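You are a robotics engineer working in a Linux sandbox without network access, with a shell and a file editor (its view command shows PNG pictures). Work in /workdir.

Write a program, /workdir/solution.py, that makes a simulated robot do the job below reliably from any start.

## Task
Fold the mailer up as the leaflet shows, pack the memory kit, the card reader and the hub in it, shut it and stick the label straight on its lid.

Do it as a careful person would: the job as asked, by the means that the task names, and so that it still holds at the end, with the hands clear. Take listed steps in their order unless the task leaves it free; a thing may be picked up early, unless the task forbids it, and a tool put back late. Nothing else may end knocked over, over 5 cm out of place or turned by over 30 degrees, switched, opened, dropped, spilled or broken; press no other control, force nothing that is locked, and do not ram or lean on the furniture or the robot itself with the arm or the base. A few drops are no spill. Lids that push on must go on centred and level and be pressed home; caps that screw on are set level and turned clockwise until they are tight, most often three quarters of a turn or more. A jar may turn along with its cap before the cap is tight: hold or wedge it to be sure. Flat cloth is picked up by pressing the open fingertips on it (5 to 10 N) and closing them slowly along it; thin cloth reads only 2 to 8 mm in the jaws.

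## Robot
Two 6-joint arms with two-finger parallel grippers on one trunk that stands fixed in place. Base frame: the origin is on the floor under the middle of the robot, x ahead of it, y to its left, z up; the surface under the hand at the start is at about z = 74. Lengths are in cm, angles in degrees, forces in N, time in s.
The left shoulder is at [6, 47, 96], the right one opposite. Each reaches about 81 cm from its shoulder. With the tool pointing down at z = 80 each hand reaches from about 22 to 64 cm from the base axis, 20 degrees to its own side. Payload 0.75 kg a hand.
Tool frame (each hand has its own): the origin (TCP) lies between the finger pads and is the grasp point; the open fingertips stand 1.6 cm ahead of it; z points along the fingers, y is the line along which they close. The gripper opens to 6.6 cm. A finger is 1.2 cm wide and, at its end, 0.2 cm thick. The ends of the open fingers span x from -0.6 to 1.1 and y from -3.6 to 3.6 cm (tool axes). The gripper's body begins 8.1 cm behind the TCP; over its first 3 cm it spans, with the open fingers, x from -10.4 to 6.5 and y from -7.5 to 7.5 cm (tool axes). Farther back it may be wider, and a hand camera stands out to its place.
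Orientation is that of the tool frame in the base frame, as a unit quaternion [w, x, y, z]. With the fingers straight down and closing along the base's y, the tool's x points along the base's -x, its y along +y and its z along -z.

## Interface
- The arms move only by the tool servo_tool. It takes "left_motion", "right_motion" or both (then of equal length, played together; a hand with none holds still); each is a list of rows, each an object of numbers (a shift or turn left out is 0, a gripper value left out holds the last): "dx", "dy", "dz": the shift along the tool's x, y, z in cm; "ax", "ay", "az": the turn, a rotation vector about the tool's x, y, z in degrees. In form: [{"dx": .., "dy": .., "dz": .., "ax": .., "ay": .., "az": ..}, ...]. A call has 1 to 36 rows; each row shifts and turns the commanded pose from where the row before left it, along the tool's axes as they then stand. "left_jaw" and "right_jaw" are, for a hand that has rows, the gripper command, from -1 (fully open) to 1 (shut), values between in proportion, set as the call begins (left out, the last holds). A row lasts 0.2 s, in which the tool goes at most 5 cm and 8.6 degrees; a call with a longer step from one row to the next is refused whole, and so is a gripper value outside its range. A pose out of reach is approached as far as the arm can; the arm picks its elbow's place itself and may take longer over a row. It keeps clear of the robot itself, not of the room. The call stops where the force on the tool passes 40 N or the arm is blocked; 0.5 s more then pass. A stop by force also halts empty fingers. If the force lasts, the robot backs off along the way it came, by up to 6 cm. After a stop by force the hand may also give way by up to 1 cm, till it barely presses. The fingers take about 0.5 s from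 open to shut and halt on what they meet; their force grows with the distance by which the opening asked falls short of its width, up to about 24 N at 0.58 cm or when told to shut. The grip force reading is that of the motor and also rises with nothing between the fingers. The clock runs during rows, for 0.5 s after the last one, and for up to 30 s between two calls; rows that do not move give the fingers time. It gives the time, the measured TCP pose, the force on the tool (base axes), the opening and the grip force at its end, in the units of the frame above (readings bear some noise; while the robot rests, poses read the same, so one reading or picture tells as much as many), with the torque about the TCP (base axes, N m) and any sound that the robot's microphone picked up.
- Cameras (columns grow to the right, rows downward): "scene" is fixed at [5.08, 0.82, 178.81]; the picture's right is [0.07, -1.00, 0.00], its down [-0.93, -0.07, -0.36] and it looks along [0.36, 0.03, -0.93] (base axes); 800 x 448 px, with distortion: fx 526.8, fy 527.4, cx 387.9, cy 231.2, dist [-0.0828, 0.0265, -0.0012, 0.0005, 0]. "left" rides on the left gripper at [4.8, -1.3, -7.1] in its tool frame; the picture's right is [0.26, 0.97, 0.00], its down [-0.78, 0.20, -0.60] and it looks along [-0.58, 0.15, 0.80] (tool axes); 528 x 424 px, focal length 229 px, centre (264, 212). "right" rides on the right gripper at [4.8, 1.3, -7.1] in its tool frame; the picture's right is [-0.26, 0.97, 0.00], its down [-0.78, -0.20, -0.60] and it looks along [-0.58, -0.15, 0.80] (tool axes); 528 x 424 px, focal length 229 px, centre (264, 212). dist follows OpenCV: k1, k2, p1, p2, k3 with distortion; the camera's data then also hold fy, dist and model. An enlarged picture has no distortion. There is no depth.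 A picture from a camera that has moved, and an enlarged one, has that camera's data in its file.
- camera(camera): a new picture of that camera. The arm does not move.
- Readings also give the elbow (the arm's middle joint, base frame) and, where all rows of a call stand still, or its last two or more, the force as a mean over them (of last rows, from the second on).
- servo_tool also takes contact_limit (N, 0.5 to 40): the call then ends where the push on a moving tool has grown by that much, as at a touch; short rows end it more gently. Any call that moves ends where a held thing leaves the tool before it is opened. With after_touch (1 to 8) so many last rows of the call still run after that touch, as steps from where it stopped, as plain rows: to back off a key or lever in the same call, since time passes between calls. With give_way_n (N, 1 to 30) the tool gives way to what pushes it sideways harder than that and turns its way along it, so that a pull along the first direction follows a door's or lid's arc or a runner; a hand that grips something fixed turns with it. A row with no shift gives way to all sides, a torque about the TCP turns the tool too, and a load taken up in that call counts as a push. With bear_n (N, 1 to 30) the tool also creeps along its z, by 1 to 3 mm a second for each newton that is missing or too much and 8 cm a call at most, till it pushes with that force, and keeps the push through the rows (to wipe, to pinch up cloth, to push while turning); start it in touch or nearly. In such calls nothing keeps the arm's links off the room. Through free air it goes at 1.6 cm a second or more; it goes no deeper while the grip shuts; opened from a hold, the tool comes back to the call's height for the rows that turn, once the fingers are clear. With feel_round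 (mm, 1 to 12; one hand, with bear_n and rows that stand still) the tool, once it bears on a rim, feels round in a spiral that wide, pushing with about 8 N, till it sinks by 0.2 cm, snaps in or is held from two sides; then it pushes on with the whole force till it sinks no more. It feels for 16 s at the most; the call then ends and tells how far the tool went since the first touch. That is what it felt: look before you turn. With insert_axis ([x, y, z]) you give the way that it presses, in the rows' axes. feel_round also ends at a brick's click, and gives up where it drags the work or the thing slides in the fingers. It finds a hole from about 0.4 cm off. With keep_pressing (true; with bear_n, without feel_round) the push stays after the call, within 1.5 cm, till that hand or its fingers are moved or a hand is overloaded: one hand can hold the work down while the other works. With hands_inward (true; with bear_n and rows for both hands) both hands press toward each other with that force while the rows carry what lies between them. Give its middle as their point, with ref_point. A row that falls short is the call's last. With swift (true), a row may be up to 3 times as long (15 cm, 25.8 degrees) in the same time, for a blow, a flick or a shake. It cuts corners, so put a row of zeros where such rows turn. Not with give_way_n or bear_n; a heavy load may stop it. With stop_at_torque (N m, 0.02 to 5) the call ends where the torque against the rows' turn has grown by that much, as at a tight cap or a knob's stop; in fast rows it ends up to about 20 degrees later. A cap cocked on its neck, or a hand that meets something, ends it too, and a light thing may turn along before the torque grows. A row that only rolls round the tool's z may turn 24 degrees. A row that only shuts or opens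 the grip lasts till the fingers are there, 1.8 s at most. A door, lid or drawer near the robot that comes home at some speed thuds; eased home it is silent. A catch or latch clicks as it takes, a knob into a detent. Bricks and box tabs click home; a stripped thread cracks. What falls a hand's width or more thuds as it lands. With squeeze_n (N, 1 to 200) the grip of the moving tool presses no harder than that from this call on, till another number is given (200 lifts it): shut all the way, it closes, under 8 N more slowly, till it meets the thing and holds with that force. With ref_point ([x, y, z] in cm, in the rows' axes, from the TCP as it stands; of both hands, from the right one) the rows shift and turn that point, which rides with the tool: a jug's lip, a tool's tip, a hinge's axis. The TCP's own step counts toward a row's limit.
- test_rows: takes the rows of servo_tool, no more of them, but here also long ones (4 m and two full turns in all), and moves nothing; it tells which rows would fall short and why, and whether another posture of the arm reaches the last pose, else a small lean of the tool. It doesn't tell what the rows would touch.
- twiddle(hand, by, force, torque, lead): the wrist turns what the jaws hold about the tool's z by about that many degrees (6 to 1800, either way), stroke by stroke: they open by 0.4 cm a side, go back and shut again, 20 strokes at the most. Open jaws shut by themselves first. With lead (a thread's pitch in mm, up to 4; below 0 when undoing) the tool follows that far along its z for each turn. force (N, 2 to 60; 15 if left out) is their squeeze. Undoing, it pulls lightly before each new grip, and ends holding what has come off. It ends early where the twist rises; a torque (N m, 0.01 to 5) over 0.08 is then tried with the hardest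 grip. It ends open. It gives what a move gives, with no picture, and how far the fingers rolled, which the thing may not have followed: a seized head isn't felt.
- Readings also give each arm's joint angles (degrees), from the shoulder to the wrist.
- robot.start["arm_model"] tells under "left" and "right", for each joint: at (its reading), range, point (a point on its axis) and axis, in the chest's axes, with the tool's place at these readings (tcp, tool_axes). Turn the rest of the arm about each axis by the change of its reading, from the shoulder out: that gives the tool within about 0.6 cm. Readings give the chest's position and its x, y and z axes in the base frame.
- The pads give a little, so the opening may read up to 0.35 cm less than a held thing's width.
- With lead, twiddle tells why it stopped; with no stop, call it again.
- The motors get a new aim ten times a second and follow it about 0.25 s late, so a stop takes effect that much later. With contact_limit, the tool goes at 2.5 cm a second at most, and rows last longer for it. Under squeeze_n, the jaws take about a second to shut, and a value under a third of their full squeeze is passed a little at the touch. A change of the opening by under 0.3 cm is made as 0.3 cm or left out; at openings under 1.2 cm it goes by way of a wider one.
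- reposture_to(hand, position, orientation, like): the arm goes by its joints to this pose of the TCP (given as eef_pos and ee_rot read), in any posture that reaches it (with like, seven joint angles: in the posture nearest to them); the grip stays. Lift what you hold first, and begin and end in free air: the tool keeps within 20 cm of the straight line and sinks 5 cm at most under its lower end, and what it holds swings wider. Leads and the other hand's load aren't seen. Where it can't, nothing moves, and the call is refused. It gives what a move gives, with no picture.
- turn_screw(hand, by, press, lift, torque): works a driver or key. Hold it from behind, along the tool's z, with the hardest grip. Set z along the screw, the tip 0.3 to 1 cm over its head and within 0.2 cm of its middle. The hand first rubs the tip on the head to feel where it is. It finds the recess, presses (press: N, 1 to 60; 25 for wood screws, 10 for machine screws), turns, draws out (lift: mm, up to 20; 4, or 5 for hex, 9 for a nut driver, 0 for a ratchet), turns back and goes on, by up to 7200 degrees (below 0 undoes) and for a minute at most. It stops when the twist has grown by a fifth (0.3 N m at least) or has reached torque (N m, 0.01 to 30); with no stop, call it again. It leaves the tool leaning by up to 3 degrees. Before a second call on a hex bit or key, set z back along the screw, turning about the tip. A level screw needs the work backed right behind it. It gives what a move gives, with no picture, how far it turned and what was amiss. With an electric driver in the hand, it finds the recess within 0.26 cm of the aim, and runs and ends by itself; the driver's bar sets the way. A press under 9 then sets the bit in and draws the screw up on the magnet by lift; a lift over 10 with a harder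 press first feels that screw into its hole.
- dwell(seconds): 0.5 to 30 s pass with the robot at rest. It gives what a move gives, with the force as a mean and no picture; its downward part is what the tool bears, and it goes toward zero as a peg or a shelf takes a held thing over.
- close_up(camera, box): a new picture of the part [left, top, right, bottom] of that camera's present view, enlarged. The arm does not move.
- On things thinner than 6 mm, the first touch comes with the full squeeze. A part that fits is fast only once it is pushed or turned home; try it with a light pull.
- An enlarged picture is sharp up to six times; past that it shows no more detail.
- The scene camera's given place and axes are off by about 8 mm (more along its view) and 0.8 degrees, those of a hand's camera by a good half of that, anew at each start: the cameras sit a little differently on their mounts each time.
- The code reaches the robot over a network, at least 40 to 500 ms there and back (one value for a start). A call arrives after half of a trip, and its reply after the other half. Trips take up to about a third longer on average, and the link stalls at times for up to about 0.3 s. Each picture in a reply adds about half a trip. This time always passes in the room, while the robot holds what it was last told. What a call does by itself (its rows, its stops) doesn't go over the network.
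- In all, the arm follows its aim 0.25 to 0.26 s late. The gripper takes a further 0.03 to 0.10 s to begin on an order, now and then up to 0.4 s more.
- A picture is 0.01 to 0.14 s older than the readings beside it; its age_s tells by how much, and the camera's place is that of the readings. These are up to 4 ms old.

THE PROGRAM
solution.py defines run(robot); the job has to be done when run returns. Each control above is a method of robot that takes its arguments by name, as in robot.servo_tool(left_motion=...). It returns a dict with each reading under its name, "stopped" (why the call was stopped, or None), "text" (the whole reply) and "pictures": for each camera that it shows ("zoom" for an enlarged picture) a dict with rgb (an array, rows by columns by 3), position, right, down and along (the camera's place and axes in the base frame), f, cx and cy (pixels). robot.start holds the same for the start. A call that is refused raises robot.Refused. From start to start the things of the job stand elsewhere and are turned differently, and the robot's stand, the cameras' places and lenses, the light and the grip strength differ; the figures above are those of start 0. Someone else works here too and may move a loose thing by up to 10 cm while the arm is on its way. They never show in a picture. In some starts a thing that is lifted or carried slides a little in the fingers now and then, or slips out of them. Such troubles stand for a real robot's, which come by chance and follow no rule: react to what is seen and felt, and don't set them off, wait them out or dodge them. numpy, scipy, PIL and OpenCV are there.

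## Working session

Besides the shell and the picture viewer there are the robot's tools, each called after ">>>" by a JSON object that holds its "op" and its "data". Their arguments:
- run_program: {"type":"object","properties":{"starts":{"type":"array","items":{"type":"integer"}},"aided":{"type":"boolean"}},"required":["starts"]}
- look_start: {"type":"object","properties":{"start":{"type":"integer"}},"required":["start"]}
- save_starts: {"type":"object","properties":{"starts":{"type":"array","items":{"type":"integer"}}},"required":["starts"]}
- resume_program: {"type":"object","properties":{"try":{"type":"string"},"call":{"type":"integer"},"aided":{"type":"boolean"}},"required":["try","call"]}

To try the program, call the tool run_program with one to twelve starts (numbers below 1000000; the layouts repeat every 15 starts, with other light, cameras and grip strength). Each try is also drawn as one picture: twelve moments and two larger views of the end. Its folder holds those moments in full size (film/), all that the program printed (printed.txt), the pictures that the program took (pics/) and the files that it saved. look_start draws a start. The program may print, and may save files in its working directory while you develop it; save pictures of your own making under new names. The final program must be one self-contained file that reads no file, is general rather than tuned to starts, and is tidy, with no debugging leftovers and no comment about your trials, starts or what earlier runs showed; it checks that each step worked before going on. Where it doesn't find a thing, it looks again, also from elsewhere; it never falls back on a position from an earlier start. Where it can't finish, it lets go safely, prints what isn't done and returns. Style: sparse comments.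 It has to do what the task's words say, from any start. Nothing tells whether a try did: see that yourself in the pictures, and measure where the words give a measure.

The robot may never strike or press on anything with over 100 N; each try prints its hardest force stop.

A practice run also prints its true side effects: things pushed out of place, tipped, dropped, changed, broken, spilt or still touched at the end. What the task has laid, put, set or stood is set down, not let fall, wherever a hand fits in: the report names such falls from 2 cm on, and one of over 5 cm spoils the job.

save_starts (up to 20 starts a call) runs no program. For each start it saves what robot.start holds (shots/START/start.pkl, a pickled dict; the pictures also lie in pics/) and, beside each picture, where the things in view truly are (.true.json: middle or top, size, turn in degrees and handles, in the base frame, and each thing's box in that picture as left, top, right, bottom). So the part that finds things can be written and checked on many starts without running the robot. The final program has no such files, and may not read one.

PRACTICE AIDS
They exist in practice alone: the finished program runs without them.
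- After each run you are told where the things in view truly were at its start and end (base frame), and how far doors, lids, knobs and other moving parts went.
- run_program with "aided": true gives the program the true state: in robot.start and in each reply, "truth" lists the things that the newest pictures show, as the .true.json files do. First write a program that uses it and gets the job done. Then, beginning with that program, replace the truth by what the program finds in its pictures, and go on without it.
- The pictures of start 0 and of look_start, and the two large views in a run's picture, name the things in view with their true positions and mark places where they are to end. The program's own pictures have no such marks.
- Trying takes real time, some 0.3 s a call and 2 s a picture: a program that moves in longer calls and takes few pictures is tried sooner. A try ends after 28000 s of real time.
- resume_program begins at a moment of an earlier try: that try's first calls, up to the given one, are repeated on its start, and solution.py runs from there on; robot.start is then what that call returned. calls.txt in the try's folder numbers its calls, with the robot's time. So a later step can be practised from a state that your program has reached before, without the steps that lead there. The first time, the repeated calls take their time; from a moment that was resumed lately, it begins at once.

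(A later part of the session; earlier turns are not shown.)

View /tmp/a.png

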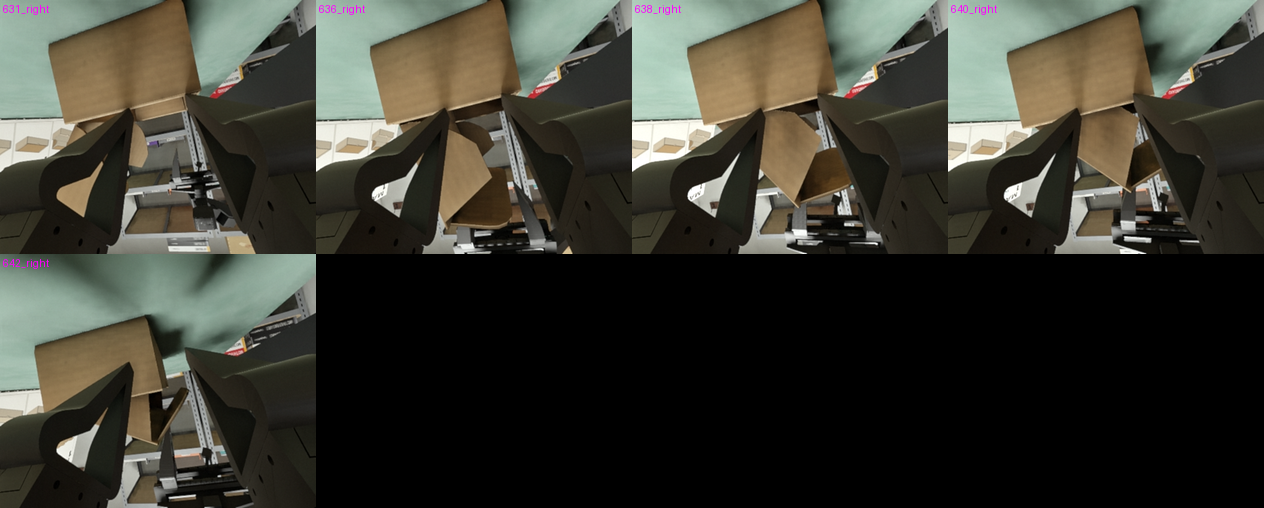

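```bash
cd /workdir; ls; ls dev; wc -l dev/*.py
```

```text
dev
old
pics
runs
shots
solution.py
start0
base.py
dbg.py
dry.py
e1.py
e10.py
e11.py
e12.py
e13.py
e14.py
e15.py
e16.py
e17.py
e18.py
e19.py
e2.py
e20.py
e3.py
e4.py
e5.py
e6.py
e7.py
e8.py
e9.py
ex.py
job.py
job_042.py
kin.py
l.sh
last.sh
lay.py
lf.sh
ls.sh
mk.sh
model.py
mont.py
mot.py
plan.py
rect.py
vis.py
    9 dev/base.py
   12 dev/dbg.py
   34 dev/dry.py
   31 dev/e1.py
   18 dev/e10.py
   11 dev/e11.py
    3 dev/e12.py
    7 dev/e13.py
    8 dev/e14.py
    8 dev/e15.py
    9 dev/e16.py
    7 dev/e17.py
    7 dev/e18.py
    3 dev/e19.py
   19 dev/e2.py
    3 dev/e20.py
   13 dev/e3.py
   14 dev/e4.py
   18 dev/e5.py
   24 dev/e6.py
    2 dev/e7.py
   26 dev/e8.py
   26 dev/e9.py
   61 dev/ex.py
  229 dev/job.py
  176 dev/job_042.py
   29 dev/kin.py
   24 dev/lay.py
   49 dev/model.py
   13 dev/mont.py
  112 dev/mot.py
   24 dev/plan.py
   10 dev/rect.py
  130 dev/vis.py
 1169 total
```

```bash
cd /workdir; cat dev/base.py dev/model.py
```

```text
import numpy as np, cv2, pickle, copy, re
from scipy.spatial.transform import Rotation as Rot
from scipy.optimize import least_squares
np.set_printoptions(precision=2, suppress=True, linewidth=160)
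def qR(q): return Rot.from_quat([q[1],q[2],q[3],q[0]]).as_matrix()
def rv(R): return np.degrees(Rot.from_matrix(R).as_rotvec())
def Rv(v): return Rot.from_rotvec(np.radians(np.asarray(v,float))).as_matrix()
def Rz(a): return Rv([0,0,a])
DOWN=np.diag([-1.,1,-1])
def _half(side):
    m=lambda P:[(side*u,v) for u,v in P]; n='R' if side>0 else 'L'; ax=(0,-side,0)
    ear=[(8.99,5.75),(13.4,5.75),(13.87,6.2),(13.87,10.15),(11.3,11.55),(8.99,11.55)]
    return {'outer'+n:('floor',(side*9.33,0),ax,m([(9.33,-5.52),(15.84,-5.52),(15.84,5.52),(9.33,5.52)])),
            'top'+n:('outer'+n,(side*15.84,0),ax,m([(15.84,-5.2),(16.5,-5.1),(16.5,5.1),(15.84,5.2)])),
            'inner'+n:('top'+n,(side*16.5,0),ax,m([(16.5,-5.1),(22.7,-4.82),(22.7,4.82),(16.5,5.1)])),
            'earF'+n:('front',(side*8.99,0),ax,m([(u,-v) for u,v in ear])),
            'earB'+n:('back',(side*8.99,0),ax,m(ear)),
            'wing'+n:('lid',(side*8.14,0),ax,m([(8.14,12.1),(9.3,12.4),(10.4,12.9),(11.4,13.65),(12.3,14.6),(13.72,16.7),(13.72,19.75),(8.14,21.7)]))}
def _rect(u,v0,v1): return [(-u,v0),(u,v0),(u,v1),(-u,v1)]
PANELS={'floor':(None,(0,0),(1,0,0),_rect(9.33,-5.41,5.41)),
        'front':('floor',(0,-5.41),(-1,0,0),_rect(8.99,-11.8,-5.41)),
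        'back':('floor',(0,5.41),(1,0,0),_rect(8.99,5.41,11.87)),
        'lid':('back',(0,11.87),(1,0,0),_rect(8.17,11.87,22.25)),
        'flap':('lid',(0,22.25),(1,0,0),[(-7.68,22.25),(7.68,22.25),(7.68,26.2),(7.1,27.6),(5.7,28.2),(-5.7,28.2),(-7.1,27.6),(-7.68,26.2)]),
        **_half(1),**_half(-1)}
def panel_frames(ang):
    T={None:(np.eye(3),np.zeros(3))}
    for n,(par,h,ax,_) in PANELS.items():
        R,t=T[par]; S=cv2.Rodrigues(np.array(ax,float)*np.radians(ang.get(n,0)))[0]; h=np.array([*h,.15])
        T[n]=R@S,t+R@(h-S@h)
    return T
def on_panel(ang,n,u,v,w=.15):
    R,t=panel_frames(ang)[n]; return R@[u,v,w]+t
def _hull(a,b,step=.8):
    n=lambda d:np.linspace(0,1,int(d/step)+2)
    out=[]
    for t in n(abs(a[4]-b[4])):
        x0,x1,y0,y1,z=np.array(a)*(1-t)+np.array(b)*t
        out+=[(x0+(x1-x0)*i,y0+(y1-y0)*j,z) for i in n(x1-x0) for j in n(y1-y0) if t in(0,1) or i in(0,1) or j in (0,1)]
    return np.array(out)
def hand_parts(h,width):
    o=width/2; cy=-1.4 if h=='left' else 1.4
    f=np.vstack([_hull((-.6,.6,o,o+.2,1.6),(-2.5,2.5,o+.3,o+2.7,-4.7),.5),_hull((-2.5,2.5,o+.3,o+2.7,-4.7),(-1.8,1.8,o+.3,o+2.4,-8.1))])
    return {'f+':f,'f-':f*[1,-1,1],'rail':_hull((-2.2,2.2,-7.5,7.5,-8.1),(-3,3,-7.5,7.5,-11)),
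            'cam':_hull((4.2,6.5,cy-1.2,cy+1.2,-6.6),(3,6.5,cy-1.2,cy+1.2,-9.2)),
            'mount':_hull((-9,-6,-2.2,2.2,-9.5),(-10.5,-2,-2.2,2.2,-14)),'wrist':_hull((-2.5,2.5,-2.5,2.5,-11),(-3,3,-3,3,-21),1.2)}
def panel_distance(P,ang):
    out={}; T=panel_frames(ang)
    for n,(_,_,_,poly) in PANELS.items():
        R,t=T[n]; Q=(P-t)@R; A=np.array(poly,float); E=np.roll(A,-1,0)-A
        D=Q[:,None,:2]-A; k=np.clip((D*E).sum(2)/(E*E).sum(1),0,1); d=np.linalg.norm(D-k[...,None]*E,axis=2).min(1)
        c=D[...,0]*E[:,1]-D[...,1]*E[:,0]; d[(c>0).all(1)|(c<0).all(1)]=0
        out[n]=np.hypot(d,Q[:,2]-.15).min()-.15
    return out
def ori(az,tu=0,tv=0):
    # fingers down, hand camera toward azimuth az, top leaning to +u by tu and to +v by tv
    return Rv([-tv,0,0])@Rv([0,tu,0])@Rz(az+180)@DOWN
def cs(a): return np.cos(np.radians(a)),np.sin(np.radians(a))
```

```bash
cd /workdir; cat dev/mot.py dev/ex.py dev/e20.py
```

```text
FRICTION=np.array([.3,.58,.53,.28,.18,.36])
STIFF=np.radians([71,250,240,60,75,16])
HANDS=('left','right')
class Arm:
    short=0
    def __init__(s,name,start):
        s.name=name; s.model=Chain(start['arm_model'][name],np.array(start['chest position'])); s.chain=s.model
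        s.read(start); s.aim=s.q.copy(); s.slip=np.array([0,-1.,0,0,0,0]); s.force=np.zeros(3); s.tip=np.array([.32,0,1.6])
        s.cmd=s.model.fk(s.command(s.aim))
        v=View(start['pictures'][name]); p,R=s.model.fk(s.q); s.eye=R.T@(v.pos0-p),R.T@v.R0; s.fix=np.zeros(15)
    def corrected(s,fix):
        c=copy.copy(s.model); c.at=c.at-fix[:6]; c.point=c.point+fix[12:]; c.tcp=c.tcp+fix[12:]; return c
    def camera(s,q,fix=None):
        fix=s.fix if fix is None else fix; p,R=s.corrected(fix).fk(q)
        return p+R@(s.eye[0]+fix[9:12]),R@Rv(fix[6:9])@s.eye[1],p
    def read(s,r):
        q=np.array(r[s.name+'_joint angles'])[[0,1,3,4,5,6]]
        s.raw=np.array(r[s.name+'_eef_pos']),qR(r[s.name+'_ee_rot'])
        s.q=.5*(q+s.model.ik(s.raw,q)); s.width=r[s.name+'_grip_width']
    def command(s,q):
        p,R,pts,axs=s.model.frames(q)
        def torque(x,f,n=6): return np.einsum('ij,ij->i',np.cross(x-pts,f),axs)/100*(np.arange(6)<n)
        sag=torque(pts[2],[0,0,-4.],2)+torque(pts[4],[0,0,-5.],4)+torque(p-12*R[:,2],[0,0,-1.])
        return q+FRICTION*s.slip+(torque(p+R@s.tip,s.force)-sag)/STIFF
    def step(s,pose,force):
        q=s.chain.ik(pose,s.aim); s.slip=np.clip(s.slip+(q-s.aim)/.12,-1,1); s.aim=q; s.force=force
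        s.short=max(s.short,np.linalg.norm(s.chain.fk(q)[0]-pose[0]))
        return s.model.fk(s.command(q))
    def row(s,to):
        p,R=s.cmd; s.cmd=to
        return dict(zip(('dx','dy','dz','ax','ay','az'),map(float,(*(R.T@(to[0]-p)),*rv(R.T@to[1])))))
    def pose(s): return s.chain.fk(s.aim)
    def now(s): return s.chain.fk(s.q)
def line(a,b,n):
    d=rv(a[1].T@b[1]); return [(a[0]+(b[0]-a[0])*t,a[1]@Rv(d*t)) for t in np.arange(1,n+1)/n]
def steps(a,b,step): return np.linspace(a,b,int(np.ceil(abs(b-a)/step))+1)[1:]
class Bot:
    """Moves the fingertips through points given in the mailer's frame."""
    clicks=0; carrying=False
    def __init__(s,robot):
        s.robot=robot; s.r=robot.start; s.arm={h:Arm(h,s.r) for h in HANDS}; s.st=dict(x=36.,y=4.,yaw=-90.); s.scene_fix=np.zeros(6)
        s.scene={k:v for k,v in s.r['pictures']['scene'].items()}; s.frame()
    def frame(s,st=None):
        st=st or s.st; s.c=np.array([st['x'],st['y'],TABLE]); s.G=Rz(st['yaw'])
    def play(s,paths,forces,jaw=None,free=False,**kw):
        todo={h:[s.arm[h].step((s.c+s.G@(p-R@s.arm[h].tip),s.G@R),f) for (p,R),f in zip(v,forces[h])] for h,v in paths.items()}; tries=0
        for a in s.arm.values():
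            if a.short>.2: log('  SHORT',a.name,'%.1f'%a.short,a.aim.round()); a.short=0
        while any(todo.values()):
            last={h:s.arm[h].cmd for h in todo}; cmds={h:[] for h in todo}
            for to in zip(*todo.values()):
                n=max(max(np.linalg.norm(b[0]-a[0])/4.8,np.linalg.norm(rv(a[1].T@b[1]))/8.4,1) for a,b in zip(last.values(),to))
                for h,b in zip(todo,to): cmds[h]+=line(last[h],b,int(np.ceil(n))); last[h]=b
            before={h:a.cmd for h,a in s.arm.items()}
            s.r=s.robot.servo_tool(**{h+'_motion':[s.arm[h].row(c) for c in v[:36]] for h,v in cmds.items()},**{h+'_jaw':j for h,j in(jaw or {}).items()},**kw)
            stop=s.r['stopped']; s.clicks+=s.r['text'].count('click'); todo={h:v[36:] for h,v in cmds.items()}
            for a in s.arm.values(): a.read(s.r)
            if not stop: continue
            for a in s.arm.values(): a.cmd=a.raw
            tries+=1
            if s.carrying or 'left the tool' not in s.r['text'] or tries>3:
                for a in s.arm.values(): a.aim=a.q.copy(); a.force=np.zeros(3)
                return stop
            k=int(re.search(r'stopped in row (\d+)',s.r['text'] +'stopped in row 1').group(1))-1; n=len(next(iter(cmds.values())))
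            todo={h:[cmds[h][i] if h in cmds else before[h] for i in[k,*range(k,n)]] for h in HANDS}
        if free:
            for h in paths:
                a=s.arm[h]; a.cmd=a.model.fk(a.command(a.aim)+.6*(a.q-a.aim)*(np.abs(a.slip)>.99))
    def at(s,h,real=False):
        a=s.arm[h]; p,R=a.now() if real else a.pose(); return s.G.T@(p+R@a.tip-s.c),s.G.T@R
    def lag(s,h): return s.at(h,True)[0]-s.at(h)[0]
    def tip(s,**t):
        for h,y in t.items(): s.arm[h].tip=np.array([.32,y,1.6])
    def mv(s,step=3.,jaw=None,force={},free=False,turn=6.,kw={},rows=2,**to):
        to={h:v if isinstance(v,list) else [v] for h,v in to.items()}
        segs=max(map(len,to.values())); cur={h:s.at(h) for h in to}; paths={h:[] for h in to}
        for i in range(segs):
            nxt={h:v[min(i,len(v)-1)] for h,v in to.items()}
            nxt={h:(cur[h][0] if p is None else np.array(p,float),cur[h][1] if R is None else R) for h,(p,R) in nxt.items()}
            n=max(max(np.linalg.norm(nxt[h][0]-cur[h][0])/step,np.linalg.norm(rv(cur[h][1].T@nxt[h][1]))/turn,1 if segs>1 else rows) for h in to)
            for h in to: paths[h]+=line(cur[h],nxt[h],int(np.ceil(n)))
            cur=nxt
        forces={}
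        for h,v in paths.items():
            f0=s.arm[h].force; f1=s.G@np.array(force[h],float) if h in force else f0
            forces[h]=[f0+(f1-f0)*min(1,(k+1)/min(len(v),4)) for k in range(len(v))]
        return s.play(paths,forces,jaw,free,**kw)
    def path(s,A,jaw=None,**fn):
        P={h:[f(a) for a in A] for h,f in fn.items()}
        return s.play({h:[(np.array(p[0],float),p[1]) for p in v] for h,v in P.items()},{h:[s.G@np.array(p[2],float) for p in v] for h,v in P.items()},jaw)
    def press(s,**f): return s.mv(rows=4,force=f,**{h:(None,None) for h in f})
    def grip(s,**j): return s.mv(rows=3,jaw=j,**{h:(None,None) for h in j})
    def land(s,**to):
        for z in (4,1.2): s.mv(free=True,step=2 if z==4 else 1,**{h:(np.add(p,[0,0,z]),R) for h,(p,R) in to.items()})
        return s.mv(step=.4,**to)
    def feel(s,h,p,R):
        p=np.array([p[0],p[1],0.]); a=s.arm[h]; s.land(**{h:(p+[0,0,.3],R)})
        for z in(-.2,-.5,-.8):
            s.mv(step=.15,force={h:(0,0,-4)},**{h:(p+[0,0,z],R)})
            if s.lag(h)[2]>.15: break
        dz=s.at(h,True)[0][2]; a.fix[14]-=dz; a.chain=a.corrected(a.fix); log('  feel',h,'%.2f'%dz,s.lag(h))
        s.mv(force={h:(0,0,-1)},**{h:(p,R)})
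    def hand_view(s,h,sd=(.3,.15)):
        a=s.arm[h]; r=s.robot.camera(camera=h); v=View(r['pictures'][h],sd=sd); v.q=a.q.copy()
        v.pos0,v.R0,v.pivot=a.camera(v.q); return v
    def scene_view(s,P=None,size=None,sd=(.1,.1)):
        if P is None: pic=s.robot.camera(camera='scene')['pictures']['scene']
        else:
            v=View(s.scene); v.fix=s.scene_fix; x,y=v.project(np.array(P,float)); H,W=v.rgb.shape[:2]
            h=min(v.pic['f']*size/v.local(P)[2]/2,H/2); w=h*W/H; x=np.clip(x,w,W-w); y=np.clip(y,h,H-h)
            pic=s.robot.close_up(camera='scene',box=[int(x-w),int(y-h),int(x+w),int(y+h)])['pictures']['zoom']
        v=View(pic,sd=sd); v.fix=s.scene_fix.copy(); return v
import glob,re
_lf=open('log.txt','w')
def log(*a): print(*a,file=_lf); _lf.flush()
SHORT={'front wall':'front','back wall':'back','lid':'lid','tuck flap':'flap'}
for _s,_n in(('left','L'),('right','R')):
    SHORT.update({_s+' outer wall':'outer'+_n,_s+' wall top':'top'+_n,_s+' inner wall':'inner'+_n,_s+' front ear':'earF'+_n,_s+' back ear':'earB'+_n,_s+' lid wing':'wing'+_n})
class Proxy:
    def __init__(s,robot): s.robot=robot; s.start=robot.start; s.n=0; s.truth=robot.start.get('truth'); s.Refused=robot.Refused; s.ang={}; s.job=None
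    def __getattr__(s,name):
        def f(**k):
            r=getattr(s.robot,name)(**k); s.n+=1
            if r.get('pictures'):
                s.truth=r.get('truth') or []; s.new={SHORT.get(t['name'][7:],t['name']):t['now'] for t in s.truth if 'now' in t}; s.ang.update(s.new); s.infer()
            if name=='servo_tool':
                extra=[l for l in r['text'].split('\n') if not re.match(r'(time|left_|right_|chest|left joints|right joints|truth|stops so far)',l)]
                if extra: log('  !!',s.n,r['time'],extra)
            return r
        return f
    def infer(s):
        m=[t for t in s.truth if t['name']=='mailer']; seen={SHORT[t['name'][7:]]:t['centre'] for t in s.truth if 'now' in t and t['name'][7:] in SHORT}
        miss={PANELS[n][0] for n in seen}; miss|={PANELS[n][0] for n in miss}; miss=sorted(miss-set(seen)-{'floor',None})
        if not m or not miss or m[0]['tilt']>1: return
        m=m[0]; G=Rz(m['yaw']); c=np.array([*m['centre'][:2],m['centre'][2]-.12]); x0=np.array([s.ang.get(k,0.) for k in miss])
        def res(x):
            T=panel_frames({**s.ang,**dict(zip(miss,x))})
            return np.concatenate([G@(T[n][0]@[*(np.min(PANELS[n][3],0)+np.max(PANELS[n][3],0))/2,.15]+T[n][1])+c-p for n,p in seen.items()]+[(x-x0)*.002])
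        x=least_squares(res,x0).x; new={k:float(v) for k,v,v0 in zip(miss,x,x0) if abs(v-v0)>2.5}; s.ang.update(new); s.new.update(new)
def save(j,tag):
    d={k:v for k,v in j.__dict__.items() if k not in('robot','arm','r')}
    arms={h:{k:(v.__dict__ if isinstance(v,Chain) else v) for k,v in a.__dict__.items()} for h,a in j.arm.items()}
    pickle.dump((d,arms,j.robot.n,j.robot.ang,{k:v for k,v in j.r.items() if k!='pictures'}),open('state_%s.pkl'%tag,'wb')); log('== saved',tag,'call',j.robot.n,'t',j.r['time'])
def begin(robot,run=None,tag=None):
    robot=Proxy(robot)
    if not run: return Job(robot)
    d,arms,robot.n,robot.ang,r=pickle.load(open(glob.glob('/workdir/runs/%s*/state_%s.pkl'%(run,tag))[0],'rb'))
    j=Job.__new__(Job); j.__dict__=d; j.robot=robot; j.r=r; j.arm={}
    for h,a in arms.items():
        j.arm[h]=A=Arm.__new__(Arm); A.__dict__=a
        for k in('model','chain'): c=Chain.__new__(Chain); c.__dict__=a[k]; a[k]=c
    return j
def tr(j,name):
    for t in j.robot.truth or []:
        if t['name']==name: return t
def look(j,tag='',cam=None,update=False,size=34,at=(0,0,4)):
    v=j.hand_view(cam) if cam else j.scene_view(j.c+j.G@at,size); m=tr(j,'mailer')
    if update:
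        j.st.update(j.robot.ang)
        if m: j.st.update(x=m['centre'][0],y=m['centre'][1],yaw=m['yaw']); j.frame()
    log(tag,'t%.1f'%j.r['time'],m and (m['centre'],m['yaw'],m['tilt']),changed(j,()),'|',*[h[0]+str(j.lag(h).round(1))+' F'+str((j.G.T@j.r[h+'_force']).round(0)) for h in HANDS])
    return j.robot.ang
def ask(j,tag,*names,one=False):
    for n in names[:1] if one else names:
        P=np.mean(PANELS[n][3],0); j.scene_view(j.c+j.G@on_panel(j.robot.ang,n,*P),11)
    m=tr(j,'mailer'); log(tag,'t%.1f'%j.r['time'],m and (m['centre'],m['yaw'],m['tilt']),changed(j,names),'|',*[h[0]+str(j.lag(h).round(1))+' F'+str((j.G.T@j.r[h+'_force']).round(0)) for h in HANDS])
    return j.robot.ang
def sync(j,tag,*names):
    ask(j,tag,*names); j.st.update(j.robot.ang); m=tr(j,'mailer')
    if m: j.st.update(x=m['centre'][0],y=m['centre'][1],yaw=m['yaw']); j.frame()
_last={}
def changed(j,names):
    out=' '.join('%s=%.0f'%(k,v) for k,v in j.robot.ang.items() if k in names or abs(v-_last.get(k,0))>1.5); _last.update(j.robot.ang); return out
def run(robot):
    j=s=begin(robot,'059','flap'); changed(j,()); sync(s,'','flap'); j.st['flap']=min(j.st['flap'],70)
    j.shut(); save(j,'shut')
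```

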